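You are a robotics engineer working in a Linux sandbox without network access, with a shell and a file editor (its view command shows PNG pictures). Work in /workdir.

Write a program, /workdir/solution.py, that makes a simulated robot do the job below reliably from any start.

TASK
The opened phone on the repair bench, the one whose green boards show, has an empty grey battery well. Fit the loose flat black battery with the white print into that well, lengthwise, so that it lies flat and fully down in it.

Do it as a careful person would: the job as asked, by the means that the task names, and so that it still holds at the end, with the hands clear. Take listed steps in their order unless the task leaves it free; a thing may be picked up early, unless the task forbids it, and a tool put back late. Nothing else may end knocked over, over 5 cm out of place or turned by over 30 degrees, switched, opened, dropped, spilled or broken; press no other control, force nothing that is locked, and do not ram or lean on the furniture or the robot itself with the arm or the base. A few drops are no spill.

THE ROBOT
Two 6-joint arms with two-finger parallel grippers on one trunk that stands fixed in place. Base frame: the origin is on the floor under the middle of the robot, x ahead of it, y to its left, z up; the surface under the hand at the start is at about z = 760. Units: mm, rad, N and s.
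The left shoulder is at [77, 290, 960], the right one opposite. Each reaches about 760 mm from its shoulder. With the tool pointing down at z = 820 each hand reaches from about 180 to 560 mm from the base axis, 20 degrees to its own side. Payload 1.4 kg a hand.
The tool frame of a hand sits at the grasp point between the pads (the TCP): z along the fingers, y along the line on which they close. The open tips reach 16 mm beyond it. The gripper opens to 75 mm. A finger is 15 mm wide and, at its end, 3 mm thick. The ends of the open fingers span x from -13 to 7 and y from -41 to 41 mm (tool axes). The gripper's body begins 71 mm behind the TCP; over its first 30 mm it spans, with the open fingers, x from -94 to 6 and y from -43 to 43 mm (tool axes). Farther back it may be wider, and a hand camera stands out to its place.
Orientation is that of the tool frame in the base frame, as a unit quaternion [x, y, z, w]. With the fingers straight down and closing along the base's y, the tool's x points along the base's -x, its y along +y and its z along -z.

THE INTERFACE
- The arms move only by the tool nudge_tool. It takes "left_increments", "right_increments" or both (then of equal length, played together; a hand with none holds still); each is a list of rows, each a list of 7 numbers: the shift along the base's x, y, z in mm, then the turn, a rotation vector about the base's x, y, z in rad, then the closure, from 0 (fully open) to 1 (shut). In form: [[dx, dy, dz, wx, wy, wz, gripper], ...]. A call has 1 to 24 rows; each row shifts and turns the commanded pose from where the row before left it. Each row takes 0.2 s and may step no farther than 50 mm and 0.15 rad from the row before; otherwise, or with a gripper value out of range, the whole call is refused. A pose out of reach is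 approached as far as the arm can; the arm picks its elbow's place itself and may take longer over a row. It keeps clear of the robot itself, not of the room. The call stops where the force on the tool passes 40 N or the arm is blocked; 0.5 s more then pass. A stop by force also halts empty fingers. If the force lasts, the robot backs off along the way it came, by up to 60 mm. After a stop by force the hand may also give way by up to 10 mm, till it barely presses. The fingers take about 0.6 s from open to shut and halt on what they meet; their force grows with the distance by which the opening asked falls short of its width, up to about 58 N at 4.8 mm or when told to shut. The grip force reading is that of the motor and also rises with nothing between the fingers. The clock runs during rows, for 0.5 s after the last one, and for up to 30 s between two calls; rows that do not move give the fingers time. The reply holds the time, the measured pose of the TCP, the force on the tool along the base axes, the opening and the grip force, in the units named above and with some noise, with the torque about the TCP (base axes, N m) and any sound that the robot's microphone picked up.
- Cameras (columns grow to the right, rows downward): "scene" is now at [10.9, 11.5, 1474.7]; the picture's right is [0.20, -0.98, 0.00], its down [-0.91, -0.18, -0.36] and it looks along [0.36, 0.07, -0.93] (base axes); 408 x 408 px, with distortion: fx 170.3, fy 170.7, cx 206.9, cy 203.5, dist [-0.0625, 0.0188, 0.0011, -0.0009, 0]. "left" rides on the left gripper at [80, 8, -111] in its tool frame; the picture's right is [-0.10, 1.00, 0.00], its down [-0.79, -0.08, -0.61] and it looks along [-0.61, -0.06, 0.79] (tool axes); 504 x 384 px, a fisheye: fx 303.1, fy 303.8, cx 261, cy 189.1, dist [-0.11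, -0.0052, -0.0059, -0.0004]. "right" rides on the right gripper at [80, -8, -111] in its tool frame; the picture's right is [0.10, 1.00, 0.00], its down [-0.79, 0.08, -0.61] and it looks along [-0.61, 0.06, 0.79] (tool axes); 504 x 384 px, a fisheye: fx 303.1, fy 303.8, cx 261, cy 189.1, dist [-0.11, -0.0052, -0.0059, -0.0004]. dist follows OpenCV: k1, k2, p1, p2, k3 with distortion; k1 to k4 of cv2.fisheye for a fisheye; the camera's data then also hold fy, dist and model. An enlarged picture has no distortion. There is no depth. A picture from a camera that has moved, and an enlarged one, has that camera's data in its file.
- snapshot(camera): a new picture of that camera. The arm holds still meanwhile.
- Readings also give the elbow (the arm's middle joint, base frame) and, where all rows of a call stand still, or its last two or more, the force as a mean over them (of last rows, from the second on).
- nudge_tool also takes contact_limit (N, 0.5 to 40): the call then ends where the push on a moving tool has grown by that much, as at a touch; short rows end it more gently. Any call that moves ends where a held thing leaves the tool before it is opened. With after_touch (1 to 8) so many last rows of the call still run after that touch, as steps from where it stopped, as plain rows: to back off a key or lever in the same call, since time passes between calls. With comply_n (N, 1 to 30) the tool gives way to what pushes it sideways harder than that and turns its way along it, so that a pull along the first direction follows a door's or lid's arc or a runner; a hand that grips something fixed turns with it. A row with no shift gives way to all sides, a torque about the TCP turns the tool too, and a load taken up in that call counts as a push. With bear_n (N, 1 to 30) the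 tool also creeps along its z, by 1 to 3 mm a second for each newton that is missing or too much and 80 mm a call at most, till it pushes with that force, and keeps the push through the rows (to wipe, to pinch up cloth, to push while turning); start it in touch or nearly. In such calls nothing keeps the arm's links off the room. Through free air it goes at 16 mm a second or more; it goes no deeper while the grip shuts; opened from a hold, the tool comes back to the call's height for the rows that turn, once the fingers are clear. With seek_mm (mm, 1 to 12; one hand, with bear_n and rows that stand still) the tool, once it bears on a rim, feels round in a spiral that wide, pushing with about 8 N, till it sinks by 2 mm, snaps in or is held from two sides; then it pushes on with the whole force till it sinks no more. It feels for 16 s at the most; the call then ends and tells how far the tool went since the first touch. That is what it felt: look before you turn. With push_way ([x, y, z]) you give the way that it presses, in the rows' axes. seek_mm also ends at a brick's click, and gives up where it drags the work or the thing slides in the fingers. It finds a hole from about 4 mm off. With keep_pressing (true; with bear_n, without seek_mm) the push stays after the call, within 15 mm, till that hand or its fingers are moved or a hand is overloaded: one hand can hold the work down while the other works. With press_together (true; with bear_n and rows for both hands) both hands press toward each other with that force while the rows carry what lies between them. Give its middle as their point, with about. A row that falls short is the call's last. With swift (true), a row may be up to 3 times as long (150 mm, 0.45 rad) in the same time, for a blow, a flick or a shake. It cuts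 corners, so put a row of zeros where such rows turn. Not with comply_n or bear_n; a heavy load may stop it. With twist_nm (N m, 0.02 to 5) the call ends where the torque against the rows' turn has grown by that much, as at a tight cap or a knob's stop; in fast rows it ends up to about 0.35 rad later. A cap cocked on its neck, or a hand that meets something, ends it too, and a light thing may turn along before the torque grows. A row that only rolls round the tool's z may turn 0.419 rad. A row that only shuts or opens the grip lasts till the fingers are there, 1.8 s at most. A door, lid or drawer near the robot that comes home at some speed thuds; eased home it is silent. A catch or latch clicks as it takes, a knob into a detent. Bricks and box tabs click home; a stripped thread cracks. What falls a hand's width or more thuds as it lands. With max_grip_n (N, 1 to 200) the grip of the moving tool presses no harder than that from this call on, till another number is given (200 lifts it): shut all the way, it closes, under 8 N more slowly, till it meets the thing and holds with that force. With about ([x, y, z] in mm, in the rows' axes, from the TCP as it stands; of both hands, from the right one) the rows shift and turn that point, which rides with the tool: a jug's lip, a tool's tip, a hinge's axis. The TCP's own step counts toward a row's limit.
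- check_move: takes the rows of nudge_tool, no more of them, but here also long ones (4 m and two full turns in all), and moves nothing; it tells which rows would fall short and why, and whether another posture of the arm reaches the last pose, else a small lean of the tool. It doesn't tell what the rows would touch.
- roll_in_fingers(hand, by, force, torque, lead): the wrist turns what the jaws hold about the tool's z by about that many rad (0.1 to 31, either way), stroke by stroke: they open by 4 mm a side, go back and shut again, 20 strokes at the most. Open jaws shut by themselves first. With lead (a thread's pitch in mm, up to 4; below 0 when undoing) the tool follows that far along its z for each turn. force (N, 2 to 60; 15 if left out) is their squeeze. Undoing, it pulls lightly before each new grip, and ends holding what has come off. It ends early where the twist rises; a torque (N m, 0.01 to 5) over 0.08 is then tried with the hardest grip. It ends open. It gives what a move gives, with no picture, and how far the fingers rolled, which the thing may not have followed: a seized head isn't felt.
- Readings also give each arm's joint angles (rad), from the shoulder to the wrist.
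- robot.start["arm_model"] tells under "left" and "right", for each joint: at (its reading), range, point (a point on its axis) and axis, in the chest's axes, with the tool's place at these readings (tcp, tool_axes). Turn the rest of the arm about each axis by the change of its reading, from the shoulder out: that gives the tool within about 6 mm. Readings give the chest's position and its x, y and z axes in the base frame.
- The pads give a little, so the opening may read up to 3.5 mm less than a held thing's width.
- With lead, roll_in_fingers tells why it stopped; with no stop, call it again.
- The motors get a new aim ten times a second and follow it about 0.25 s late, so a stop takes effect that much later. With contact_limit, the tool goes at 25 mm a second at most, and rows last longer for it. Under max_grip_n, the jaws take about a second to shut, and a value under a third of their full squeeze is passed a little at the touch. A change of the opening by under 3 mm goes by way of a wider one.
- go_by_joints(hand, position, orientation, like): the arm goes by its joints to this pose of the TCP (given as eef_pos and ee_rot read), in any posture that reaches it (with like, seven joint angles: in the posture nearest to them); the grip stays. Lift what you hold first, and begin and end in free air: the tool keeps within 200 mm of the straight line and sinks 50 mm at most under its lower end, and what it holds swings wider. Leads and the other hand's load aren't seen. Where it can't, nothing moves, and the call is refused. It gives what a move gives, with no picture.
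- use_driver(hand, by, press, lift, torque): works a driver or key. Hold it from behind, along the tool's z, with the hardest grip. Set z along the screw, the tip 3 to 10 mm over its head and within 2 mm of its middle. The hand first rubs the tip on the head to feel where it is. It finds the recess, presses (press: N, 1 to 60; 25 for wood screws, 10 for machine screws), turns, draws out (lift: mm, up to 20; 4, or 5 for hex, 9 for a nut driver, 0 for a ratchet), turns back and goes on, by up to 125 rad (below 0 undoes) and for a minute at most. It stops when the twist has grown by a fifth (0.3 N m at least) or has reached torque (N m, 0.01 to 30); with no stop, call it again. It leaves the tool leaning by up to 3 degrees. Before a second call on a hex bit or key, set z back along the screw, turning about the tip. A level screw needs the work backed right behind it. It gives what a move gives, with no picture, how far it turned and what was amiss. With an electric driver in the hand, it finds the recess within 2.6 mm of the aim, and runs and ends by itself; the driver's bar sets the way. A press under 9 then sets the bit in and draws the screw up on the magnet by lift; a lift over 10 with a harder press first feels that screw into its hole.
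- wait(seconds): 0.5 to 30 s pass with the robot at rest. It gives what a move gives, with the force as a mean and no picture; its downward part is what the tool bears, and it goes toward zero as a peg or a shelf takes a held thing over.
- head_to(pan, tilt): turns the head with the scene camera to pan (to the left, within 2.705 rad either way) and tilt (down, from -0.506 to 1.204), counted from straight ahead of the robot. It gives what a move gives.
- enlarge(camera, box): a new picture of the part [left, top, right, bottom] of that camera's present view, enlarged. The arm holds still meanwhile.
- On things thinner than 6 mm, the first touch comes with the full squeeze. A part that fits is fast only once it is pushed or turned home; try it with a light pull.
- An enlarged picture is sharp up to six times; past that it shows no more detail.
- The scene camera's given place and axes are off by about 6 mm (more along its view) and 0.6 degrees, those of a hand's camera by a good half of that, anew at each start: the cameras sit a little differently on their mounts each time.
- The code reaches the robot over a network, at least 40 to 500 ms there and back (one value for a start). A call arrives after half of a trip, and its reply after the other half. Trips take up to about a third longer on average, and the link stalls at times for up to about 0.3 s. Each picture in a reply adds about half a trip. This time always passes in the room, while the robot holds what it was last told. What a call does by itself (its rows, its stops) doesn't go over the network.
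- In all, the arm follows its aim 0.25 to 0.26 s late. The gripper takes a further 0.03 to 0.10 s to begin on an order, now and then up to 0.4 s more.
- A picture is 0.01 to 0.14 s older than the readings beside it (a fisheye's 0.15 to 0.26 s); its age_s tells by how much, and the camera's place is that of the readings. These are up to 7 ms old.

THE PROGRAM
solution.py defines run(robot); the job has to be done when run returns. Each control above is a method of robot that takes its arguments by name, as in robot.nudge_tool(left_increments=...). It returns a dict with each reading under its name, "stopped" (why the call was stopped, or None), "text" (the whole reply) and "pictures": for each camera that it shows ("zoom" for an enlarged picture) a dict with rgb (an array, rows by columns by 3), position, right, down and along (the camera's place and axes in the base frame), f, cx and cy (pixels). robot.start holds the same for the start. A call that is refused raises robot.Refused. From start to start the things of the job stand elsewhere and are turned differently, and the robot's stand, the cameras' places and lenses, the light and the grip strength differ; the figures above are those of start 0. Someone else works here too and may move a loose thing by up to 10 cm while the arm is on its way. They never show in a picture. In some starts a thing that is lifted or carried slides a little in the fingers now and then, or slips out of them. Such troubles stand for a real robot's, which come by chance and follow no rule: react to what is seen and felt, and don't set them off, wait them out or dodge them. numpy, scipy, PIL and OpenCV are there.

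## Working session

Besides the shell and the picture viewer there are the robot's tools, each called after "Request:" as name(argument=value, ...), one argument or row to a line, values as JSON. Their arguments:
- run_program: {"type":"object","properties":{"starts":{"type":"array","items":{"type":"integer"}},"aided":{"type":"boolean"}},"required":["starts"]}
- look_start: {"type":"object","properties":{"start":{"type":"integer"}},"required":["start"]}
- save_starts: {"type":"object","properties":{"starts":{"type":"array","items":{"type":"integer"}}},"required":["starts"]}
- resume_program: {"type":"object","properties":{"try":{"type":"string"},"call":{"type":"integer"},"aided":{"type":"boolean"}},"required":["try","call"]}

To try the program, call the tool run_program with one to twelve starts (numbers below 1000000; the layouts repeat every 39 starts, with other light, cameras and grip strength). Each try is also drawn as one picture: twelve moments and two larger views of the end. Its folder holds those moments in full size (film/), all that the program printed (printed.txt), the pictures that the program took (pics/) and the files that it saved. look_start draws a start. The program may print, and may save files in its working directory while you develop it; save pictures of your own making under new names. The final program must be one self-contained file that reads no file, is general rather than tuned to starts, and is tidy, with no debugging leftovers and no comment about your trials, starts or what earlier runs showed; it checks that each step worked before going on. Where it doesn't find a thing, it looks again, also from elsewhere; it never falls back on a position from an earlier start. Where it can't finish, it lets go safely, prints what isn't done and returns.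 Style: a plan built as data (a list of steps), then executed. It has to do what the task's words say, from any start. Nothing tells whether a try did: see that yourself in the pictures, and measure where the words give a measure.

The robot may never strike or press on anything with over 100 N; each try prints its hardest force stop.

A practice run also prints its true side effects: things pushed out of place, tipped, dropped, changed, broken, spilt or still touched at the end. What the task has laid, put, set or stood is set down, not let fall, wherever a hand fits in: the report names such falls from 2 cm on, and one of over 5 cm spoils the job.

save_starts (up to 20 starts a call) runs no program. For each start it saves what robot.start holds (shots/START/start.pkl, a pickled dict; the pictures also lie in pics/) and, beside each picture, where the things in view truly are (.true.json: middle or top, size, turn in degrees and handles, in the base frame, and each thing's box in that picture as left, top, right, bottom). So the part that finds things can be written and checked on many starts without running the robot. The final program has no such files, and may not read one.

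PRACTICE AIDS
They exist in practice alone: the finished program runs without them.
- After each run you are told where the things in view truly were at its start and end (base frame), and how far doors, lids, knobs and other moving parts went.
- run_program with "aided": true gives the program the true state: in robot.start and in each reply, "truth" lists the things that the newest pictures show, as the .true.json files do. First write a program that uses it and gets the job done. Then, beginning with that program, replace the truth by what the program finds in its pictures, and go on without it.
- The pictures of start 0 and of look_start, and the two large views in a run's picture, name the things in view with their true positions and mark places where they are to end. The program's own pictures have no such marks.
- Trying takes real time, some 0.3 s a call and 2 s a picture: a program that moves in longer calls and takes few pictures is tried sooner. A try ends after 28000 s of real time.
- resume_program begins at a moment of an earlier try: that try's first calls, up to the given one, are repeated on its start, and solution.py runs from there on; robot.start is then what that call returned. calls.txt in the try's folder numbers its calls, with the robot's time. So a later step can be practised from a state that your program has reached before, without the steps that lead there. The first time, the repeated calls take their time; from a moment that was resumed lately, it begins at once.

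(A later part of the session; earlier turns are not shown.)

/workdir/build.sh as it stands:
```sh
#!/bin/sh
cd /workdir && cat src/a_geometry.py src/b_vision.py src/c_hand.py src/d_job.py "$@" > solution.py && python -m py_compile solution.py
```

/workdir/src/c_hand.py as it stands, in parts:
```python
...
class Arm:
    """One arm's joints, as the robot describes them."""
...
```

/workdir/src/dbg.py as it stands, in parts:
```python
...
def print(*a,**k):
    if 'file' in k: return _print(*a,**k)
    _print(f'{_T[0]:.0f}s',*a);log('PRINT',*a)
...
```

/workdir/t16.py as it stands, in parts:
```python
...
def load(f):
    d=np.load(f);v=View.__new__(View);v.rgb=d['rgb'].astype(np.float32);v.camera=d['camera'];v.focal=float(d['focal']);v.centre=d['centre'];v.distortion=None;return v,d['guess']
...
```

```bash
cd /workdir && cat > solution.py <<'E'
import numpy as np
def run(robot):
    s=robot.start
    print(s['time_s'],s['right_eef_pos'],s['right_ee_rot'],s['right_wrist_force'],s['right_width'],s['right_joint angles'])
    for cam in ('scene','right'):
        r=robot.snapshot(camera=cam)
        for t in r.get('truth',[]):
            if 'phone' in t['name'] and 'crack' not in t['name'] or 'fitted' in t['name']: print(cam,{k:v for k,v in t.items() if k!='box'})
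E
python - <<'E'
import json,glob
for f in sorted(glob.glob('runs/021_start119/pics/0[2-7]*.json')):
    d=json.load(open(f));print(f[-14:],d['position'],d.get('along'))
E
grep -v "^ *[0-9.]* *push" runs/022_start119/log.txt | cut -c1-200 | head -40
```

```text
/021_zoom.json [450.7, -40.6, 879.1] [0.6291, -0.5177, -0.5799]
/025_zoom.json [455.9, -38.9, 883.7] [0.6316, -0.5052, -0.5881]
/029_zoom.json [455.8, -37.9, 866.7] [0.6254, -0.509, -0.5915]
/032_zoom.json [456.3, -36.7, 865.5] [0.6213, -0.5108, -0.5943]
/036_zoom.json [457.8, -35.3, 864.3] [0.6252, -0.5076, -0.5928]
/040_zoom.json [455.8, -36.2, 860.7] [0.6287, -0.5042, -0.592]
/044_zoom.json [460.1, -34.6, 860.0] [0.6408, -0.497, -0.5852]
/050_zoom.json [456.8, -35.6, 874.7] [0.6188, -0.5045, -0.6021]
/055_zoom.json [466.2, -14.8, 886.5] [-0.6515, 0.545, -0.5278]
058_right.json [466.2, -14.7, 886.5] [-0.6515, 0.545, -0.5278]
/060_zoom.json [466.3, -14.7, 886.5] [-0.6516, 0.5449, -0.5277]
/062_zoom.json [466.3, -14.6, 886.5] [-0.6516, 0.5449, -0.5277]
/066_zoom.json [379.1, 22.1, 892.8] [-0.5115, 0.6297, -0.5847]
068_right.json [379.2, 22.2, 893.0] [-0.5113, 0.6299, -0.5846]
/071_zoom.json [379.2, 22.2, 893.1] [-0.5111, 0.6301, -0.5846]
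/074_zoom.json [384.7, 52.0, 903.9] [-0.4888, 0.4966, -0.7172]
/078_zoom.json [386.9, 49.8, 899.0] [-0.4883, 0.4925, -0.7204]
   0.0 STEP find the phone and the battery
   6.1   search phone 300 1.38 [368.  68. 135.]
   6.1   search battery 300 1.1 [530. -98. 138.]
   6.1   grasp ('right', 318, 20, 33, 49)
   6.1 STEP pick up the battery
   6.1   grasp ('right', 318, 20, 33, 49)
  20.6   search battery 130 0.99 [ 524.9 -109.6  138. ]
  22.7   B [ 532.9 -114.1  756.6  140.1   -3.1    5.2] tips [-35.8   7.3  60.6  -4.8 -22.8   6.4] [1. 1. 1. 1.]
  26.8   B [ 537.  -110.2  760.   140.    -3.6    4.9] tips [ -1.   -4.8  22.5  -0.1 -20.8   0.1] [1. 1. 1. 1.]
  30.1   B [ 539.4 -109.2  760.3  140.    -3.7    4.9] tips [  0.8  -1.2   6.2  -0.2 -20.5   0.4] [1. 1. 1. 1.]
  33.9   b [ 540.7 -107.7  760.3  140.2   -3.6    4.8] tips [  1.1  -0.   -1.3   0.1 -20.4   0.3] open 74.9 F [-4.2 -1.4  2.8]
  39.0   b [ 541.  -107.7  760.6  140.2   -3.6    4.9] tips [  1.    0.1  -1.4   0.1 -20.3   0.2] open 61.9 F [-3.5 -2.4  3.4]
  43.0   b [ 540.5 -108.3  785.   140.1   -3.9    5.2] tips [  1.    0.1  -1.4   0.1 -20.3   0.2] open 61.9 F [ 7.8  4.2 -1.2]
  43.0 STEP carry the battery over the well
  52.9   b [374.9  60.1 792.7 -45.2   1.4  -0.6] tips [  1.1   0.1  -1.5   0.2 -19.    0.2] open 62.2 F [-3.7 -4.5 -0.4]
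  55.1   search phone 35 0.56 [375.1  55.3 135. ]
  56.8 STEP lower the battery's far end into the well
  59.9   P [373.   54.5 759.2 136.2] E [40.4  0.3 15.1 -0.  10.7 -0.2] B [-0.8  0.4 26.3] tips [  1.1   0.1  -1.5 -19. ] F [-1.5  6.4 -1.5] lead [-0.6  0.4 -2.5] 1.0
  63.5   P [375.2  53.6 759.8 135.9] E [38.8  0.3 10.   0.3 10.7  0.2] B [-2.4  0.1 21.1] tips [  1.1   0.1  -1.5 -19. ] F [0.7 6.4 0.1] lead [-3.2 -1.3 -3.6] 0.99
  67.3   P [375.2  53.  759.4 136.1] E [36.6  0.9  1.9 -0.4 11.   0.3] B [-4.5  1.1 13.3] tips [  1.1   0.1  -1.5 -19. ] F [ 1.3 -0.6  2.1] lead [-3.3  2.1 -7.5] 0.95
  67.3 STEP slide the battery up to the end wall
  69.7   P [375.2  53.  759.4 136.2] E [36.5  0.8  1.9 -0.4 10.9  0.2] B [-4.6  1.  13.2] tips [  1.1   0.1  -1.5 -18.9] F [ 0.1 -1.3  1.9] lead [-3.2  2.2 -7.4] 0.94
  73.3   P [373.6  54.3 759.3 136.4] E [36.6  0.6  1.9 -0.6 10.8  0.2] B [-4.5  1.1 13.1] tips [  1.1   0.1  -1.5 -18.8] F [0.7 1.7 2.1] lead [-1.2  1.7 -7.2] 0.94
  76.9   P [373.   54.7 759.3 136.4] E [37.5  0.6  2.  -1.2 10.7  0.3] B [-3.6  1.4 13.1] tips [  1.1   0.1  -1.5 -18.7] F [-1.7  5.5  1.8] lead [ 1.2  0.9 -7.2] 0.94
  80.8   P [373.5  54.8 759.2 136.5] E [42.6  0.3  1.9 -1.  10.7  0.2] B [ 1.4  1.1 13. ] tips [  1.1   0.1  -1.5 -18.7] F [-1.7  6.   0.9] lead [ 0.4  1.3 -7. ] 1.0
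  80.8 STEP let the battery down
  86.1 STEP get the battery flat and fully down
  87.3   P [373.2  54.3 759.8 136.4] E [42.9  0.3  1.8 -1.   0.1  0. ] B [0.4 1.  5.2] tips [ 2.8  1.9 15.7 -7.8] F [ 0.1 -1.  -1.3] lead [ 0.7 -2.4  8.4] 1.0
  87.3 STEP take the hand away
  91.3   P [371.5  53.3 759.9 136.4] E [42.9  0.3  1.8 -1.   0.1 -0. ] B [0.4 1.  5.2] tips [ 2.8  2.6 37.1 -7.7] F [-0.1 -0.9 -1.2] lead [ 0.7 -1.8 10. ] 1.0
  99.2 PRINT Done: the battery lies flat in the well.
```

Request:
resume_program(
  try="021_start119",
  call=41,
  aided=true,
)

```text
start 119: the program ran to its end; ended at 60 s after 2 calls; force stops 0; side effects: phone battery is still touched; picture: runs/023_start119/film.png
truly, at the start (base frame, mm): fitted battery middle [537.0, -100.0, 762.0], turned 138.0 degrees; phone battery well top [373.0, 65.0, 762.0], turned 135.0 degrees; opened phone middle [382.0, 57.0, 763.0], turned 135.0 degrees; steel parts dish middle [481.0, 163.0, 768.0], turned 135.0 degrees; flux tin lid middle [343.0, 315.0, 776.0], turned 135.0 degrees; flux tin middle [343.0, 315.0, 768.0], turned 135.0 degrees; straight tweezers leg middle [537.0, 208.0, 764.0], turned to -0.0 degrees (shut 0.0, open 2.0); straight tweezers middle [529.0, 216.0, 761.0], turned 133.0 degrees; nylon spudger middle [429.0, 316.0, 762.0], turned 137.0 degrees; inner cover middle [594.0, -255.0, 761.0], turned 135.0 degrees; yellow screen cloth middle [582.0, 70.0, 761.0]; SIM card tray middle [509.0, 296.0, 764.0], turned 136.0 degrees; opening pick middle [449.0, 363.0, 763.0], turned -175.0 degrees; SIM card tray middle [532.0, 307.0, 764.0], turned 138.0 degrees; opening pick middle [495.0, 367.0, 763.0], turned 135.0 degrees; SIM card tray middle [551.0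, 321.0, 764.0], turned 124.0 degrees
truly, at the end (base frame, mm): fitted battery middle [523.0, -106.0, 772.0], turned 138.0 degrees; phone battery well top [373.0, 65.0, 762.0], turned 135.0 degrees; cracked screen glass middle [672.0, -71.0, 769.0], turned -134.0 degrees; cracked phone middle [672.0, -71.0, 764.0], turned -134.0 degrees; inner cover middle [594.0, -255.0, 761.0], turned 135.0 degrees; yellow screen cloth middle [582.0, 70.0, 761.0]; opened phone middle [382.0, 57.0, 763.0], turned 135.0 degrees; glass dish middle [247.0, 445.0, 775.0], turned 135.0 degrees; corroded main board middle [728.0, 7.0, 761.0], turned 129.0 degrees; flux tin lid middle [343.0, 315.0, 776.0], turned 135.0 degrees; flux tin middle [343.0, 315.0, 768.0], turned 135.0 degrees; suction cup middle [350.0, 487.0, 781.0], turned 165.0 degrees; speaker module middle [394.0, 415.0, 765.0], turned 125.0 degrees; steel parts dish middle [481.0, 163.0, 768.0], turned 135.0 degrees; battery tester middle [159.0, 513.0, 767.0], turned 135.0 degrees; camera module middle [421.0, 431.0, 765.0], turned 155.0 degrees
truly, parts that move: straight tweezers leg turns from 0 (shut) to 2 (open) degrees: -0 at the start, -0 to -0 on the way, -0 at the end; battery test button slides from 0 (shut) to 2 (open) mm: -0 at the start, -0 to -0 on the way, -0 at the end
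58.7 [539.4, -104.1, 789.1] [0.324, 0.935, -0.094, 0.109] [4.0, 1.6, -2.3] 61.8 [0.408, 1.389, 0.0, 0.316, 1.401, 1.857, 1.07]
scene {'name': 'fitted battery', 'centre': [523.0, -106.0, 772.0], 'size': [85.0, 63.0, 3.0], 'yaw': 138.0, 'tilt': 2, 'foot_top_z': [769.0, 775.0]}
scene {'name': 'phone battery well', 'top': [373.0, 65.0, 762.0], 'size': [87.0, 68.0], 'yaw': 135.0}
scene {'name': 'opened phone', 'centre': [382.0, 57.0, 763.0], 'size': [158.0, 76.0, 7.0], 'yaw': 135.0, 'tilt': 0, 'foot_top_z': [760.0, 767.0]}
right {'name': 'fitted battery', 'centre': [523.0, -106.0, 772.0], 'size': [85.0, 63.0, 3.0], 'yaw': 138.0, 'tilt': 2, 'foot_top_z': [769.0, 775.0]}
right {'name': 'phone battery well', 'top': [373.0, 65.0, 762.0], 'size': [87.0, 68.0], 'yaw': 135.0}
right {'name': 'opened phone', 'centre': [382.0, 57.0, 763.0], 'size': [158.0, 76.0, 7.0], 'yaw': 135.0, 'tilt': 0, 'foot_top_z': [760.0, 767.0]}
```

Request:
resume_program(
  try="021_start119",
  call=42,
  aided=true,
)

```text
start 119: the program ran to its end; ended at 66 s after 2 calls; force stops 0; side effects: phone was pushed out of place; phone battery is still touched; picture: runs/024_start119/film.png
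truly, at the start (base frame, mm): fitted battery middle [537.0, -100.0, 762.0], turned 138.0 degrees; phone battery well top [373.0, 65.0, 762.0], turned 135.0 degrees; opened phone middle [382.0, 57.0, 763.0], turned 135.0 degrees; steel parts dish middle [481.0, 163.0, 768.0], turned 135.0 degrees; flux tin lid middle [343.0, 315.0, 776.0], turned 135.0 degrees; flux tin middle [343.0, 315.0, 768.0], turned 135.0 degrees; straight tweezers leg middle [537.0, 208.0, 764.0], turned to -0.0 degrees (shut 0.0, open 2.0); straight tweezers middle [529.0, 216.0, 761.0], turned 133.0 degrees; nylon spudger middle [429.0, 316.0, 762.0], turned 137.0 degrees; inner cover middle [594.0, -255.0, 761.0], turned 135.0 degrees; yellow screen cloth middle [582.0, 70.0, 761.0]; SIM card tray middle [509.0, 296.0, 764.0], turned 136.0 degrees; opening pick middle [449.0, 363.0, 763.0], turned -175.0 degrees; SIM card tray middle [532.0, 307.0, 764.0], turned 138.0 degrees; opening pick middle [495.0, 367.0, 763.0], turned 135.0 degrees; SIM card tray middle [551.0, 321.0, 764.0], turned 124.0 degrees
truly, at the end (base frame, mm): fitted battery middle [394.0, 35.0, 785.0], turned -77.0 degrees; phone battery well top [314.0, 142.0, 762.0], turned 114.0 degrees; opened phone middle [319.0, 130.0, 763.0], turned 114.0 degrees; steel parts dish middle [481.0, 163.0, 768.0], turned 135.0 degrees; yellow screen cloth middle [582.0, 70.0, 761.0]; straight tweezers leg middle [537.0, 208.0, 764.0], turned to -0.0 degrees (shut 0.0, open 2.0); straight tweezers middle [529.0, 216.0, 761.0], turned 133.0 degrees; glass dish middle [247.0, 445.0, 775.0], turned 135.0 degrees; flux tin lid middle [343.0, 315.0, 776.0], turned 135.0 degrees; flux tin middle [343.0, 315.0, 768.0], turned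 135.0 degrees; suction cup middle [350.0, 487.0, 781.0], turned 165.0 degrees; speaker module middle [394.0, 415.0, 765.0], turned 125.0 degrees; battery tester middle [159.0, 513.0, 767.0], turned 135.0 degrees; camera module middle [421.0, 431.0, 765.0], turned 155.0 degrees; SIM card tray middle [509.0, 296.0, 764.0], turned 136.0 degrees; nylon spudger middle [429.0, 316.0, 762.0], turned 137.0 degrees
truly, parts that move: straight tweezers leg turns from 0 (shut) to 2 (open) degrees: -0 at the start, -0 to -0 on the way, -0 at the end; battery test button slides from 0 (shut) to 2 (open) mm: -0 at the start, -0 to -0 on the way, -0 at the end
65.3 [401.6, 23.8, 801.5] [0.784, -0.599, -0.13, -0.096] [-7.5, -7.3, -0.3] 61.9 [0.737, 0.855, 0.0, 1.307, 0.834, 1.279, -1.08]
scene {'name': 'fitted battery', 'centre': [380.0, 22.0, 772.0], 'size': [85.0, 63.0, 3.0], 'yaw': -77.0, 'tilt': 2, 'foot_top_z': [769.0, 776.0]}
scene {'name': 'phone battery well', 'top': [314.0, 142.0, 762.0], 'size': [87.0, 68.0], 'yaw': 114.0}
scene {'name': 'opened phone', 'centre': [319.0, 130.0, 763.0], 'size': [158.0, 76.0, 7.0], 'yaw': 114.0, 'tilt': 0, 'foot_top_z': [760.0, 767.0]}
right {'name': 'fitted battery', 'centre': [389.0, 30.0, 780.0], 'size': [85.0, 63.0, 3.0], 'yaw': -77.0, 'tilt': 3, 'foot_top_z': [775.0, 785.0]}
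right {'name': 'phone battery well', 'top': [314.0, 142.0, 762.0], 'size': [87.0, 68.0], 'yaw': 114.0}
right {'name': 'opened phone', 'centre': [319.0, 130.0, 763.0], 'size': [158.0, 76.0, 7.0], 'yaw': 114.0, 'tilt': 0, 'foot_top_z': [760.0, 767.0]}
```

```bash
cd /workdir && cat > solution.py <<'E'
import numpy as np
def run(robot):
    s=robot.start
    print(s['text'][:1500])
    print(s['time_s'],s['right_eef_pos'],s['right_ee_rot'],s['right_wrist_force'],s['right_width'],s['right_joint angles'])
    for k in range(6):
        s=robot.snapshot(camera='scene')
        print([ (t['centre'],t['tilt']) for t in s['truth'] if 'fitted' in t['name']],[k for k in s if k!='truth'] if k==0 else '')
        s=robot.wait(seconds=0.5)
        print(s['time_s'],s['right_eef_pos'],s['right_ee_rot'],s['right_wrist_force'],s['right_joint angles'])
E
grep -h "drift" runs/0{16,17,19,20,22}_*/log.txt | sort -k3 -n -r | head -20;  grep -h "drift" runs/0{16,17,19,20,22}_*/log.txt | wc -l
```

```text
  59.1   drift 6.8 waited 2.1 [0.84, 0.96, 1.12, 1.1, 1.75, 1.63]
  81.3   drift 2.3 waited 7.0 [0.38, 0.94, 1.17, 0.76, 1.28, -0.83]
 101.6   drift 1.8 waited 1.3 [0.88, 0.86, 1.28, 0.89, 1.39, -1.28]
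  75.6   drift 1.8 waited 1.3 [0.92, 0.97, 1.13, 0.99, 1.38, -1.56]
  89.4   drift 1.7 waited 0.0 [0.9, 0.92, 1.24, 0.88, 1.38, -1.38]
 227.6   drift 1.6 waited 2.2 [0.85, 0.99, 1.11, 1.07, 1.51, 1.67]
 215.3   drift 1.6 waited 0.0 [0.87, 1.09, 0.87, 1.28, 1.36, -1.53]
  65.9   drift 1.6 waited 0.0 [0.93, 0.99, 1.06, 1.08, 1.38, -1.6]
 235.4   drift 1.5 waited 0.0 [0.87, 1.14, 0.78, 1.34, 1.36, -1.52]
 224.7   drift 1.5 waited 0.0 [0.87, 1.09, 0.91, 1.23, 1.36, -1.53]
 118.4   drift 1.5 waited 7.2 [0.7, 1.07, 0.96, 0.61, 1.67, 0.2]
  94.0   drift 1.5 waited 0.0 [0.88, 0.89, 1.28, 0.86, 1.39, -1.3]
  77.8   drift 1.5 waited 0.0 [0.92, 0.95, 1.17, 0.95, 1.38, -1.51]
  72.1   drift 1.5 waited 0.0 [0.92, 0.98, 1.11, 1.02, 1.38, -1.59]
  70.0   drift 1.5 waited 0.0 [0.93, 0.99, 1.11, 1.02, 1.38, -1.59]
  61.1   drift 1.5 waited 0.0 [0.87, 1.06, 0.9, 1.23, 1.21, -1.65]
 208.6   drift 1.3 waited 6.4 [0.88, 0.96, 1.04, 1.16, 1.36, -1.47]
  18.6   drift 1.3 waited 2.2 [0.49, 0.48, 1.82, 0.71, 1.69, 0.72]
 121.5   drift 1.2 waited 5.2 [0.34, 0.63, 1.58, 0.76, 1.41, -0.57]
 492.7   drift 1.1 waited 5.9 [0.85, 0.91, 1.23, 0.94, 1.56, -1.41]
117
```

Request:
resume_program(
  try="021_start119",
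  call=42,
  aided=true,
)

```text
start 119: the program ran to its end; ended at 75 s after 12 calls; force stops 0; side effects: phone was pushed out of place; phone battery is still touched; picture: runs/025_start119/film.png
truly, at the start (base frame, mm): fitted battery middle [537.0, -100.0, 762.0], turned 138.0 degrees; phone battery well top [373.0, 65.0, 762.0], turned 135.0 degrees; opened phone middle [382.0, 57.0, 763.0], turned 135.0 degrees; steel parts dish middle [481.0, 163.0, 768.0], turned 135.0 degrees; flux tin lid middle [343.0, 315.0, 776.0], turned 135.0 degrees; flux tin middle [343.0, 315.0, 768.0], turned 135.0 degrees; straight tweezers leg middle [537.0, 208.0, 764.0], turned to -0.0 degrees (shut 0.0, open 2.0); straight tweezers middle [529.0, 216.0, 761.0], turned 133.0 degrees; nylon spudger middle [429.0, 316.0, 762.0], turned 137.0 degrees; inner cover middle [594.0, -255.0, 761.0], turned 135.0 degrees; yellow screen cloth middle [582.0, 70.0, 761.0]; SIM card tray middle [509.0, 296.0, 764.0], turned 136.0 degrees; opening pick middle [449.0, 363.0, 763.0], turned -175.0 degrees; SIM card tray middle [532.0, 307.0, 764.0], turned 138.0 degrees; opening pick middle [495.0, 367.0, 763.0], turned 135.0 degrees; SIM card tray middle [551.0, 321.0, 764.0], turned 124.0 degrees
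truly, at the end (base frame, mm): fitted battery middle [399.0, 41.0, 791.0], turned -77.0 degrees; phone battery well top [314.0, 142.0, 762.0], turned 114.0 degrees; opened phone middle [319.0, 130.0, 763.0], turned 114.0 degrees; steel parts dish middle [481.0, 163.0, 768.0], turned 135.0 degrees; yellow screen cloth middle [582.0, 70.0, 761.0]; straight tweezers leg middle [537.0, 208.0, 764.0], turned to -0.0 degrees (shut 0.0, open 2.0); straight tweezers middle [529.0, 216.0, 761.0], turned 133.0 degrees; glass dish middle [247.0, 445.0, 775.0], turned 135.0 degrees; flux tin lid middle [343.0, 315.0, 776.0], turned 135.0 degrees; flux tin middle [343.0, 315.0, 768.0], turned 135.0 degrees; suction cup middle [350.0, 487.0, 781.0], turned 165.0 degrees; speaker module middle [394.0, 415.0, 765.0], turned 125.0 degrees; SIM card tray middle [509.0, 296.0, 764.0], turned 136.0 degrees; battery tester middle [159.0, 513.0, 767.0], turned 135.0 degrees; nylon spudger middle [429.0, 316.0, 762.0], turned 137.0 degrees; camera module middle [421.0, 431.0, 765.0], turned 155.0 degrees
truly, parts that move: straight tweezers leg turns from 0 (shut) to 2 (open) degrees: -0 at the start, -0 to -0 on the way, -0 at the end; battery test button slides from 0 (shut) to 2 (open) mm: -0 at the start, -0 to -0 on the way, -0 at the end
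time_s: 65.3
left_eef_pos: [263.4, 381.7, 995.5]
left_ee_rot: [0.001, 1.0, 0.002, -0.003]
left_wrist_force: [-0.8, 0.2, -0.4]
left_ft_torque: [0.05, -0.05, 0.03]
left_width: 74.9
left_grip_force: 0.2
left_joint angles: [-0.314, -0.038, 0.0, 1.803, 1.382, 1.576, -0.318]
left_elbow: [67.5, 302.9, 1223.0]
right_eef_pos: [401.6, 23.8, 801.5]
right_ee_rot: [0.784, -0.599, -0.13, -0.096]
right_wrist_force: [-7.5, -7.3, -0.3]
right_ft_torque: [0.01, -0.11, -0.07]
right_width: 61.9
right_grip_force: 27.0
right_joint angles: [0.737, 0.855, 0.0, 1.307, 0.834, 1.279, -1.08]
right_elbow: [222.3, -150.0, 1131.3]
right joints allow a turn about the tool's z of: [3.316, -0.873]
chest position: [0.1, 0.0, 960.0]
chest axes: [[1.0, 0.0, 0.0], [0.0, 1.0, 0.0], [0.0, 0.0, 1.0]]
head pan, tilt: [-0.002, 1.049]
65.3 [401.6, 23.8, 801.5] [0.784, -0.599, -0.13, -0.096] [-7.5, -7.3, -0.3] 61.9 [0.737, 0.855, 0.0, 1.307, 0.834, 1.279, -1.08]
[([380.0, 22.0, 772.0], 2)] ['stopped', 'text', 'taken', 'pictures']
66.9 [402.9, 25.6, 803.3] [0.785, -0.598, -0.13, -0.098] [-5.1, -4.1, -0.2] [0.737, 0.855, 0.0, 1.302, 0.834, 1.279, -1.08]
[([399.0, 40.0, 791.0], 6)] 
68.5 [403.0, 25.7, 803.3] [0.785, -0.598, -0.13, -0.099] [-4.3, -5.1, 0.0] [0.737, 0.855, 0.0, 1.302, 0.834, 1.279, -1.08]
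[([399.0, 40.0, 791.0], 6)] 
70.1 [403.1, 25.9, 803.4] [0.785, -0.598, -0.13, -0.099] [-5.3, -4.7, -0.7] [0.737, 0.855, 0.0, 1.3, 0.834, 1.279, -1.08]
[([399.0, 41.0, 791.0], 6)] 
71.6 [403.1, 26.0, 803.5] [0.785, -0.598, -0.13, -0.099] [-4.4, -3.7, -0.7] [0.737, 0.855, 0.0, 1.3, 0.834, 1.279, -1.08]
[([399.0, 41.0, 791.0], 6)] 
73.2 [403.2, 26.1, 803.5] [0.785, -0.598, -0.13, -0.099] [-4.8, -3.6, -0.7] [0.737, 0.855, 0.0, 1.3, 0.834, 1.279, -1.08]
[([399.0, 41.0, 791.0], 6)] 
74.7 [403.4, 26.1, 803.6] [0.785, -0.598, -0.13, -0.099] [-3.4, -3.4, 0.2] [0.737, 0.855, 0.0, 1.3, 0.834, 1.279, -1.08]
```

Request:
resume_program(
  try="021_start119",
  call=37,
  aided=true,
)

```text
start 119: the program ran to its end; ended at 65 s after 12 calls; force stops 0; side effects: phone battery is still touched; picture: runs/026_start119/film.png
truly, at the start (base frame, mm): fitted battery middle [537.0, -100.0, 762.0], turned 138.0 degrees; phone battery well top [373.0, 65.0, 762.0], turned 135.0 degrees; opened phone middle [382.0, 57.0, 763.0], turned 135.0 degrees; steel parts dish middle [481.0, 163.0, 768.0], turned 135.0 degrees; flux tin lid middle [343.0, 315.0, 776.0], turned 135.0 degrees; flux tin middle [343.0, 315.0, 768.0], turned 135.0 degrees; straight tweezers leg middle [537.0, 208.0, 764.0], turned to -0.0 degrees (shut 0.0, open 2.0); straight tweezers middle [529.0, 216.0, 761.0], turned 133.0 degrees; nylon spudger middle [429.0, 316.0, 762.0], turned 137.0 degrees; inner cover middle [594.0, -255.0, 761.0], turned 135.0 degrees; yellow screen cloth middle [582.0, 70.0, 761.0]; SIM card tray middle [509.0, 296.0, 764.0], turned 136.0 degrees; opening pick middle [449.0, 363.0, 763.0], turned -175.0 degrees; SIM card tray middle [532.0, 307.0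, 764.0], turned 138.0 degrees; opening pick middle [495.0, 367.0, 763.0], turned 135.0 degrees; SIM card tray middle [551.0, 321.0, 764.0], turned 124.0 degrees
truly, at the end (base frame, mm): fitted battery middle [523.0, -106.0, 772.0], turned 138.0 degrees; phone battery well top [373.0, 65.0, 762.0], turned 135.0 degrees; cracked screen glass middle [672.0, -71.0, 769.0], turned -134.0 degrees; cracked phone middle [672.0, -71.0, 764.0], turned -134.0 degrees; inner cover middle [594.0, -255.0, 761.0], turned 135.0 degrees; yellow screen cloth middle [582.0, 70.0, 761.0]; opened phone middle [382.0, 57.0, 763.0], turned 135.0 degrees; glass dish middle [247.0, 445.0, 775.0], turned 135.0 degrees; corroded main board middle [728.0, 7.0, 761.0], turned 129.0 degrees; flux tin lid middle [343.0, 315.0, 776.0], turned 135.0 degrees; flux tin middle [343.0, 315.0, 768.0], turned 135.0 degrees; suction cup middle [350.0, 487.0, 781.0], turned 165.0 degrees; speaker module middle [394.0, 415.0, 765.0], turned 125.0 degrees; steel parts dish middle [481.0, 163.0, 768.0], turned 135.0 degrees; battery tester middle [159.0, 513.0, 767.0], turned 135.0 degrees; camera module middle [421.0, 431.0, 765.0], turned 155.0 degrees
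truly, parts that move: straight tweezers leg turns from 0 (shut) to 2 (open) degrees: -0 at the start, -0 to -0 on the way, -0 at the end; battery test button slides from 0 (shut) to 2 (open) mm: -0 at the start, -0 to -0 on the way, -0 at the end
time_s: 54.9
left_eef_pos: [263.3, 381.6, 995.5]
left_ee_rot: [0.001, 1.0, 0.002, -0.003]
left_wrist_force: [-1.1, 0.0, -0.5]
left_ft_torque: [0.05, -0.06, 0.03]
left_width: 74.9
left_grip_force: 0.2
left_joint angles: [-0.314, -0.038, 0.0, 1.805, 1.382, 1.576, -0.316]
left_elbow: [67.5, 302.9, 1223.0]
right_eef_pos: [535.6, -105.9, 783.7]
right_ee_rot: [0.323, 0.935, -0.101, 0.102]
right_wrist_force: [5.7, 1.7, -3.4]
right_ft_torque: [-0.06, 0.05, -0.01]
right_width: 61.9
right_grip_force: 26.8
right_joint angles: [0.407, 1.4, 0.0, 0.318, 1.408, 1.857, 1.07]
right_elbow: [317.3, -186.0, 1003.3]
right joints allow a turn about the tool's z of: [0.873, 0.0]
chest position: [0.1, 0.0, 960.0]
chest axes: [[1.0, 0.0, 0.0], [0.0, 1.0, 0.0], [0.0, 0.0, 1.0]]
head pan, tilt: [-0.002, 1.049]
54.9 [535.6, -105.9, 783.7] [0.323, 0.935, -0.101, 0.102] [5.7, 1.7, -3.4] 61.9 [0.407, 1.4, 0.0, 0.318, 1.408, 1.857, 1.07]
[([550.0, -93.0, 790.0], 3)] ['stopped', 'text', 'taken', 'pictures']
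56.5 [540.6, -103.4, 790.9] [0.325, 0.935, -0.092, 0.111] [3.8, 1.9, -2.0] [0.408, 1.389, 0.0, 0.307, 1.403, 1.857, 1.07]
[([523.0, -106.0, 772.0], 2)] 
58.0 [539.4, -104.0, 789.1] [0.324, 0.935, -0.094, 0.108] [3.7, 1.4, -2.4] [0.408, 1.389, 0.0, 0.316, 1.401, 1.857, 1.07]
[([523.0, -106.0, 772.0], 2)] 
59.7 [539.4, -104.0, 789.2] [0.324, 0.935, -0.094, 0.108] [4.9, 2.5, -2.6] [0.408, 1.389, 0.0, 0.316, 1.401, 1.857, 1.07]
[([523.0, -106.0, 772.0], 2)] 
61.3 [539.4, -104.0, 789.3] [0.324, 0.935, -0.094, 0.108] [3.8, 1.6, -2.6] [0.408, 1.389, 0.0, 0.316, 1.401, 1.857, 1.07]
[([523.0, -106.0, 772.0], 2)] 
62.8 [539.4, -104.0, 789.3] [0.324, 0.935, -0.094, 0.108] [4.0, 1.7, -2.0] [0.408, 1.389, 0.0, 0.316, 1.401, 1.857, 1.07]
[([523.0, -106.0, 772.0], 2)] 
64.4 [539.4, -104.0, 789.4] [0.324, 0.935, -0.094, 0.108] [3.5, 2.4, -2.1] [0.408, 1.389, 0.0, 0.316, 1.401, 1.857, 1.07]
```

```bash
cd /workdir && cat > solution.py <<'E'
import numpy as np
np.set_printoptions(precision=1,suppress=True,linewidth=200)
def run(robot):
    def tr():
        s=robot.snapshot(camera='scene')
        t=[t for t in s['truth'] if 'fitted' in t['name']]
        if not t:
            t=[t for t in robot.snapshot(camera='right')['truth'] if 'fitted' in t['name']]
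        return np.array(t[0]['centre']),t[0]['tilt']
    def show(tag,r):
        p=np.array(r['right_eef_pos']);c,t=tr();c2,t2=tr();c3,t3=tr()
        w=robot.wait(seconds=1.5);p4=np.array(w['right_eef_pos']);c4,t4=tr()
        print(tag,'read',p,p4-p,'true-read',c-p,t,c2-p,c3-p,'|',c4-p4,t4,np.round(w['right_joint angles'],2).tolist())
    def mv(tag,d,n):
        show(tag,robot.nudge_tool(right_increments=[[d[0]/n,d[1]/n,d[2]/n,0,0,d[3]/n,1.0]]*n))
    show('start',robot.start)
    mv('up',[0,0,20,0],3)
    mv('up',[-15,-6,30,0],3)
    mv('in',[-60,-25,0,0],8)
    mv('in',[-60,-25,0,0],4)
    mv('out',[60,25,0,0],4)
    mv('in slow',[-60,-25,0,0],20)
    mv('left',[-20,80,0,0],8)
    mv('turn',[0,0,0,1.0],10)
    mv('turn',[0,0,0,1.0],10)
    mv('up',[0,0,30,0],4)
    mv('down',[0,0,-30,0],4)
    mv('out',[50,30,0,0],4)
    mv('in',[-50,-30,0,0],4)
E
```

```text
(no output)
```

Request:
resume_program(
  try="021_start119",
  call=41,
  aided=true,
)

```text
start 119: the program ran to its end; ended at 136 s after 83 calls; force stops 0; side effects: phone battery is still touched; picture: runs/027_start119/film.png
truly, at the start (base frame, mm): fitted battery middle [537.0, -100.0, 762.0], turned 138.0 degrees; phone battery well top [373.0, 65.0, 762.0], turned 135.0 degrees; opened phone middle [382.0, 57.0, 763.0], turned 135.0 degrees; steel parts dish middle [481.0, 163.0, 768.0], turned 135.0 degrees; flux tin lid middle [343.0, 315.0, 776.0], turned 135.0 degrees; flux tin middle [343.0, 315.0, 768.0], turned 135.0 degrees; straight tweezers leg middle [537.0, 208.0, 764.0], turned to -0.0 degrees (shut 0.0, open 2.0); straight tweezers middle [529.0, 216.0, 761.0], turned 133.0 degrees; nylon spudger middle [429.0, 316.0, 762.0], turned 137.0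 degrees; inner cover middle [594.0, -255.0, 761.0], turned 135.0 degrees; yellow screen cloth middle [582.0, 70.0, 761.0]; SIM card tray middle [509.0, 296.0, 764.0], turned 136.0 degrees; opening pick middle [449.0, 363.0, 763.0], turned -175.0 degrees; SIM card tray middle [532.0, 307.0, 764.0], turned 138.0 degrees; opening pick middle [495.0, 367.0, 763.0], turned 135.0 degrees; SIM card tray middle [551.0, 321.0, 764.0], turned 124.0 degrees
truly, at the end (base frame, mm): fitted battery middle [387.0, -65.0, 831.0], turned -107.0 degrees; phone battery well top [373.0, 65.0, 762.0], turned 135.0 degrees; opened phone middle [382.0, 57.0, 763.0], turned 135.0 degrees; glass dish middle [247.0, 445.0, 775.0], turned 135.0 degrees; flux tin lid middle [343.0, 315.0, 776.0], turned 135.0 degrees; yellow screen cloth middle [582.0, 70.0, 761.0]; steel parts dish middle [481.0, 163.0, 768.0], turned 135.0 degrees; suction cup middle [350.0, 487.0, 781.0], turned 165.0 degrees; speaker module middle [394.0, 415.0, 765.0], turned 125.0 degrees; battery tester middle [159.0, 513.0, 767.0], turned 135.0 degrees; camera module middle [421.0, 431.0, 765.0], turned 155.0 degrees; inner cover middle [594.0, -255.0, 761.0], turned 135.0 degrees; nylon spudger middle [429.0, 316.0, 762.0], turned 137.0 degrees; cracked screen glass middle [672.0, -71.0, 769.0], turned -134.0 degrees; cracked phone middle [672.0, -71.0, 764.0], turned -134.0 degrees; opening pick middle [449.0, 363.0, 763.0], turned -175.0 degrees
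truly, parts that move: straight tweezers leg turns from 0 (shut) to 2 (open) degrees: -0 at the start, -0 to -0 on the way, -0 at the end; battery test button slides from 0 (shut) to 2 (open) mm: -0 at the start, -0 to -0 on the way, -0 at the end
[-16.2  -1.8 -17. ] 2 [-16.2  -1.8 -17. ] [-16.2  -1.8 -17. ] | [-16.2  -1.8 -17.2] 2 [0.41, 1.39, 0.0, 0.32, 1.4, 1.86, 1.07]
up read [ 546.7 -101.   821. ] [-3.  -1.2 -1.2] true-read [-22.7  -4.  -40. ] 4 [-27.7  -6.  -49. ] [-29.7  -8.  -53. ] | [ -0.7   6.2 -29.8] 3 [0.41, 1.35, 0.0, 0.28, 1.44, 1.86, 1.07]
up read [ 524.1 -110.3  836.1] [3.5 1.6 4.6] true-read [12.9 11.3 -5.1] 4 [10.9 10.3 -0.1] [ 4.9  7.3 -7.1] | [ -2.6   4.7 -14.7] 3 [0.41, 1.15, 0.0, 0.59, 1.35, 1.86, 1.07]
in read [ 461.1 -136.   835. ] [0.1 0.1 0.1] true-read [ -1.1   5.  -16. ] 3 [  1.9   6.  -14. ] [  1.9   6.  -14. ] | [  1.8   5.9 -14.1] 3 [0.41, 0.77, 0.0, 1.32, 1.02, 1.86, 1.07]
in read [ 407.3 -157.4  841.7] [-0.2  0.1 -0.1] true-read [  3.7   6.4 -12.7] 3 [  3.7   6.4 -12.7] [  3.7   6.4 -12.7] | [  3.9   7.3 -12.6] 3 [0.42, 0.53, 0.0, 1.7, 0.87, 1.86, 1.08]
out read [ 466.2 -130.8  846.8] [ 0.1  0.  -0.3] true-read [  1.8   7.8 -12.8] 4 [  1.8   7.8 -12.8] [  2.8   7.8 -12.8] | [  2.7   7.8 -12.5] 4 [0.42, 0.75, 0.0, 1.31, 1.01, 1.86, 1.08]
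in slow read [ 406.5 -157.5  841.3] [-0.1  0.   0. ] true-read [  3.5   6.5 -12.3] 3 [  3.5   6.5 -12.3] [  3.5   6.5 -12.3] | [  3.6   6.5 -12.3] 3 [0.42, 0.53, 0.0, 1.7, 0.87, 1.86, 1.08]
left read [386.7 -76.8 845.6] [0.1 0.1 0.1] true-read [  2.3  11.8 -13.6] 3 [  2.3  11.8 -13.6] [  2.3  11.8 -13.6] | [  2.2  11.7 -13.7] 3 [0.62, 0.6, 0.0, 1.56, 0.97, 1.86, 1.28]
turn read [386.1 -77.7 841. ] [-0.1 -0.2 -0.1] true-read [  0.9  12.7 -11. ] 5 [  0.9  12.7 -11. ] [  0.9  12.7 -11. ] | [  1.   12.9 -10.9] 5 [0.63, 0.52, 0.0, 1.72, 0.67, 1.73, 0.29]
turn read [387.1 -75.  841. ] [-0.1 -0.1  0. ] true-read [ -2.1  15.  -10. ] 8 [ -2.1  15.  -10. ] [ -2.1  15.  -10. ] | [ -2.   15.1 -10. ] 8 [0.62, 0.48, 0.0, 1.79, 0.62, 1.45, -0.69]
up read [384.  -77.5 867.2] [0.2 0.1 0.2] true-read [ -2.   14.5 -10.2] 7 [ -2.   14.5 -10.2] [ -2.   14.5 -10.2] | [ -2.2  14.4 -10.4] 7 [0.62, 0.44, 0.0, 1.74, 0.73, 1.45, -0.69]
down read [387.4 -75.  849.2] [-0.3 -0.2 -0.3] true-read [ -1.4  14.  -10.2] 8 [ -1.4  14.  -10.2] [ -1.4  14.  -10.2] | [-2.1 14.2 -9.9] 8 [0.62, 0.46, 0.0, 1.78, 0.64, 1.45, -0.69]
out read [435.7 -45.8 846.7] [0.3 0.  0.1] true-read [-2.7 14.8 -9.7] 8 [-2.7 14.8 -9.7] [-2.7 14.8 -9.7] | [-2.  14.8 -9.8] 8 [0.61, 0.66, 0.0, 1.46, 0.75, 1.45, -0.7]
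in read [388.1 -78.3 841. ] [-0.1  0.   0. ] true-read [ -1.1  13.3 -10. ] 7 [ -1.1  13.3 -10. ] [ -1.1  13.3 -10. ] | [ -1.   13.3 -10. ] 7 [0.61, 0.48, 0.0, 1.78, 0.63, 1.45, -0.7]
```

```bash
cd /workdir && ./build.sh && cat > /tmp/t.py <<'E'
import pickle,glob,numpy as np,sys
sys.path.insert(0,'/workdir')
from solution import *
f=sorted(glob.glob('shots/*/start.pkl'))[0]
s=pickle.load(open(f,'rb'))
a=Arm(s,'right');print(a.straight,a.span,a.low,a.high,a.points,a.tips[:3,3])
for e in (0.28,0.32,0.45,0.6,0.8,1.0): print(e,a.span*(1-np.cos((e-a.straight)/2)))
E
python /tmp/t.py; grep -h "grasp" runs/0{16,17,19,20,22}_*/log.txt | awk '{$1="";print}' | sort | uniq -c | sort -k6 | head -70
```

```text
0.24014837702048153 516.2351539120164 [-2.58309    -1.53589     0.36014838 -1.53589     0.03491    -2.05949   ] [3.01942 2.05949 3.05433 1.53589 3.10669 2.05949] [[  60.1 -300.   919.1]
 [  76.7 -288.8  960. ]
 [ 154.4 -236.3 1206.8]
 [ 363.3  -95.5 1194.5]
 [ 396.3  -73.3 1120.6]
 [ 363.5  -95.1 1085.2]] [316.49588852 -94.30290892 938.20106605]
0.28 0.10247908636343907
0.32 0.4114029403175404
0.45 2.8391201499331946
0.6 8.33359853492222
0.8 20.093969096243743
1.0 36.81161837377343
      2  grasp ('right', 334, 10, 100, 44)
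      2  grasp ('right', 31, 10, 102, 61)
      2  grasp ('right', 20, 10, 106, 51)
      2  grasp ('right', 31, 10, 106, 61)
      2  grasp ('right', 57, 10, 108, 40)
      2  grasp ('right', 346, 10, 109, 44)
      2  grasp ('right', 354, 10, 109, 53)
      2  grasp ('right', 90, 20, 111, 41)
      2  grasp ('right', 66, 10, 112, 61)
      6  grasp ('right', 53, 10, 113, 40)
      2  grasp ('right', 36, 10, 113, 61)
      2  grasp ('right', 46, 10, 113, 61)
      2  grasp ('right', 62, 10, 116, 2)
      2  grasp ('right', 6, 10, 120, 38)
      2  grasp ('left', -52, 10, 126, 87)
      2  grasp ('left', -29, 20, 180, 155)
      2  grasp ('right', -31, 10, 29, 34)
      2  grasp ('right', 45, 10, 31, -27)
      2  grasp ('left', -27, 30, 32, 192)
      2  grasp ('right', 318, 20, 33, 49)
      2  grasp ('right', -34, 36, 36, 44)
      2  grasp ('right', 70, 20, 37, 37)
      2  grasp ('left', 10, 30, 39, 168)
      2  grasp ('right', 120, 10, 39, 44)
      2  grasp ('left', 45, 10, 40, 81)
      2  grasp ('right', 72, 10, 41, 40)
      1  grasp ('left', -6, 10, 41, 79)
      2  grasp ('left', 45, 10, 41, 81)
      2  grasp ('left', -26, 30, 42, 192)
      1  grasp ('left', 355, 10, 43, 111)
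      2  grasp ('right', -9, 20, 43, 45)
      2  grasp ('right', 69, 10, 45, 40)
      2  grasp ('right', 326, 10, 45, 56)
      2  grasp ('right', -11, 20, 48, 45)
      2  grasp ('right', 86, 20, 49, 5)
      2  grasp ('right', 70, 30, 50, 35)
      2  grasp ('right', 16, 10, 53, 43)
      2  grasp ('right', -14, 20, 56, 38)
      2  grasp ('left', 298, 30, 57, 164)
      2  grasp ('right', -8, 20, 59, 46)
      2  grasp ('left', 299, 30, 60, 164)
      2  grasp ('left', 336, 10, 62, 122)
      2  grasp ('right', 352, 20, 63, 55)
      2  grasp ('left', 334, 10, 64, 122)
      2  grasp ('right', 98, 10, 70, 48)
      2  grasp ('right', 26, 10, 71, 37)
      2  grasp ('right', 6, 10, 79, 47)
      2  grasp ('left', 299, 36, 83, 191)
      2  grasp ('right', -54, 10, 83, 42)
      2  grasp ('right', -28, 10, 84, 38)
      2  grasp ('right', 90, 10, 88, 39)
      2  grasp ('left', 324, 10, 90, 93)
      4  grasp ('left', 6, 10, 91, 118)
      2  grasp ('right', 82, 10, 93, 36)
      2  grasp ('right', 90, 10, 94, 39)
      2  grasp ('right', 31, 10, 95, 61)
      2  grasp ('right', 31, 10, 96, 61)
      2  grasp ('right', -67, 10, 97, 44)
      2  grasp ('right', 31, 10, 97, 61)
```

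```bash
cd /workdir && cat > solution.py <<'E'
import numpy as np
np.set_printoptions(precision=1,suppress=True,linewidth=200)
def run(robot):
    def tr():
        s=robot.snapshot(camera='scene')
        t=[t for t in s['truth'] if 'fitted' in t['name']]
        if not t:
            t=[t for t in robot.snapshot(camera='right')['truth'] if 'fitted' in t['name']]
        return np.array(t[0]['centre']),t[0]['tilt']
    def show(tag,r):
        p=np.array(r['right_eef_pos']);c,t=tr();c2,t2=tr();c3,t3=tr()
        w=robot.wait(seconds=1.5);p4=np.array(w['right_eef_pos']);c4,t4=tr()
        print(tag,'read',p,p4-p,'true-read',c-p,t,c2-p,c3-p,'|',c4-p4,t4,np.round(w['right_joint angles'],2).tolist(),r['stopped'] or '','REACH' if 'out of reach' in r['text'] else '')
    def mv(tag,d,n):
        show(tag,robot.nudge_tool(right_increments=[[d[0]/n,d[1]/n,d[2]/n,0,0,d[3]/n,1.0]]*n))
    mv('in',[-45,-19,25,0],6)
    mv('up',[0,0,20,0],3)
    mv('fast',[-92,147,0,2.6],24)
    mv('back',[92,-147,0,-2.6],24)
    for k in range(9):
        mv('out',[7,3,0,0],3)
        mv(' up',[0,0,10,0],2)
        mv(' dn',[0,0,-10,0],2)
    mv('fast',[-137,128,0,2.6],24)
E
```

```text
(no output)
```

Request:
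resume_program(
  try="021_start119",
  call=41,
  aided=true,
)

```text
start 119: the program ran to its end; ended at 227 s after 192 calls; force stops 0; side effects: phone battery is still touched; picture: runs/028_start119/film.png
truly, at the start (base frame, mm): fitted battery middle [537.0, -100.0, 762.0], turned 138.0 degrees; phone battery well top [373.0, 65.0, 762.0], turned 135.0 degrees; opened phone middle [382.0, 57.0, 763.0], turned 135.0 degrees; steel parts dish middle [481.0, 163.0, 768.0], turned 135.0 degrees; flux tin lid middle [343.0, 315.0, 776.0], turned 135.0 degrees; flux tin middle [343.0, 315.0, 768.0], turned 135.0 degrees; straight tweezers leg middle [537.0, 208.0, 764.0], turned to -0.0 degrees (shut 0.0, open 2.0); straight tweezers middle [529.0, 216.0, 761.0], turned 133.0 degrees; nylon spudger middle [429.0, 316.0, 762.0], turned 137.0 degrees; inner cover middle [594.0, -255.0, 761.0], turned 135.0 degrees; yellow screen cloth middle [582.0, 70.0, 761.0]; SIM card tray middle [509.0, 296.0, 764.0], turned 136.0 degrees; opening pick middle [449.0, 363.0, 763.0], turned -175.0 degrees; SIM card tray middle [532.0, 307.0, 764.0], turned 138.0 degrees; opening pick middle [495.0, 367.0, 763.0], turned 135.0 degrees; SIM card tray middle [551.0, 321.0, 764.0], turned 124.0 degrees
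truly, at the end (base frame, mm): fitted battery middle [402.0, 35.0, 822.0], turned -73.0 degrees; phone battery well top [373.0, 65.0, 762.0], turned 135.0 degrees; opened phone middle [382.0, 57.0, 763.0], turned 135.0 degrees; steel parts dish middle [481.0, 163.0, 768.0], turned 135.0 degrees; yellow screen cloth middle [582.0, 70.0, 761.0]; straight tweezers leg middle [537.0, 208.0, 764.0], turned to -0.0 degrees (shut 0.0, open 2.0); glass dish middle [247.0, 445.0, 775.0], turned 135.0 degrees; straight tweezers middle [529.0, 216.0, 761.0], turned 133.0 degrees; flux tin lid middle [343.0, 315.0, 776.0], turned 135.0 degrees; flux tin middle [343.0, 315.0, 768.0], turned 135.0 degrees; suction cup middle [350.0, 487.0, 781.0], turned 165.0 degrees; speaker module middle [394.0, 415.0, 765.0], turned 125.0 degrees; battery tester middle [159.0, 513.0, 767.0], turned 135.0 degrees; camera module middle [421.0, 431.0, 765.0], turned 155.0 degrees; nylon spudger middle [429.0, 316.0, 762.0], turned 137.0 degrees; SIM card tray middle [509.0, 296.0, 764.0], turned 136.0 degrees
truly, parts that move: straight tweezers leg turns from 0 (shut) to 2 (open) degrees: -0 at the start, -0 to -0 on the way, -0 at the end; battery test button slides from 0 (shut) to 2 (open) mm: -0 at the start, -0 to -0 on the way, -0 at the end
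0. ] true-read [-26.5  -4.4 -31.7] 3 [-17.5  -0.4 -22.7] [-11.5   2.6 -15.7] | [ -7.8   3.6 -15.7] 5 [0.41, 1.17, 0.0, 0.5, 1.38, 1.85, 1.07]  
out read [ 528.6 -107.5  824.4] [4.7 1.9 7.5] true-read [12.4 13.5 14.6] 7 [ 8.4 11.5  9.6] [-0.6  7.5  0.6] | [-17.3  -0.4 -18.9] 3 [0.41, 1.3, 0.0, 0.33, 1.47, 1.85, 1.07]  REACH
 up read [ 541.6 -102.6  867.9] [ -5.1  -2.  -10.8] true-read [-20.6  -1.4 -46.9] 3 [-23.6  -2.4 -47.9] [-28.6  -5.4 -58.9] | [  9.5  12.6 -11.1] 4 [0.41, 1.27, 0.0, 0.28, 1.5, 1.85, 1.07]  
 dn read [ 536.6 -104.3  839.6] [ 0.5 -0.1  0.5] true-read [13.4 14.3 -9.6] 4 [13.4 14.3 -9.6] [13.4 14.3 -9.6] | [ 12.9  14.4 -10.1] 4 [0.41, 1.31, 0.0, 0.26, 1.5, 1.85, 1.07]  
out read [ 543.4 -101.2  853.8] [-2.4 -1.2 -3. ] true-read [  5.6  10.2 -23.8] 4 [ 11.6  13.2 -14.8] [ 13.6  14.2 -10.8] | [16.  15.4 -7.8] 5 [0.41, 1.29, 0.0, 0.26, 1.49, 1.85, 1.07]  REACH
 up read [ 535.6 -104.9  844.1] [-0.1 -0.1 -0.2] true-read [ 15.4  14.9 -10.1] 4 [ 15.4  14.9 -10.1] [ 15.4  14.9 -10.1] | [15.5 15.  -9.9] 4 [0.41, 1.32, 0.0, 0.24, 1.52, 1.85, 1.07]  REACH
 dn read [ 529.4 -108.1  823. ] [3.8 2.  2.2] true-read [26.6 20.1 18. ] 7 [27.6 21.1 19. ] [32.6 23.1 33. ] | [-10.2   3.1 -17.2] 4 [0.41, 1.25, 0.0, 0.45, 1.4, 1.85, 1.07]  
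out read [ 541.5 -103.   838.9] [1.3 1.  5.8] true-read [-0.5  8.  -6.9] 6 [-2.5  7.  -7.9] [-2.5  7.  -8.9] | [ -3.8   6.  -13.7] 5 [0.41, 1.28, 0.0, 0.31, 1.46, 1.85, 1.07]  REACH
 up read [ 545.2 -100.9  859.8] [-5.5 -2.7 -8.8] true-read [-16.2   0.9 -43.8] 3 [-16.2  -0.1 -47.8] [-23.2  -3.1 -55.8] | [ 12.3  13.6 -12. ] 4 [0.41, 1.29, 0.0, 0.27, 1.49, 1.85, 1.07]  
 dn read [ 542.7 -102.4  839.7] [-0.4  0.1  0.7] true-read [16.3 15.4 -7.7] 5 [16.3 15.4 -7.7] [16.3 15.4 -7.7] | [16.7 15.3 -8.4] 5 [0.41, 1.31, 0.0, 0.26, 1.48, 1.85, 1.07]  
out read [ 543. -102.  841.] [0. 0. 0.] true-read [17. 16. -8.] 5 [17. 16. -8.] [17. 16. -8.] | [17. 16. -8.] 5 [0.41, 1.31, 0.0, 0.26, 1.48, 1.85, 1.07]  REACH
 up read [ 538.8 -102.9  844.6] [ 0.4 -0.3  0.3] true-read [17.2 14.9 -8.6] 5 [17.2 14.9 -8.6] [17.2 14.9 -8.6] | [16.8 15.2 -8.9] 5 [0.41, 1.31, 0.0, 0.25, 1.5, 1.86, 1.07]  
 dn read [ 534.8 -105.   826. ] [ 2.9  1.1 -0.2] true-read [30.2 21.   8. ] 6 [33.2 22.  16. ] [39.2 25.  28. ] | [ 8.3 10.9 -7.8] 4 [0.41, 1.34, 0.0, 0.26, 1.48, 1.86, 1.07]  
fast read [404.9  20.4 834. ] [0.  0.2 0.3] true-read [ -2.9  14.6 -12. ] 7 [ -2.9  14.6 -12. ] [ -2.9  14.6 -12. ] | [ -2.9  14.4 -12.3] 7 [0.75, 0.78, 0.0, 1.31, 0.89, 1.33, -1.15]
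```

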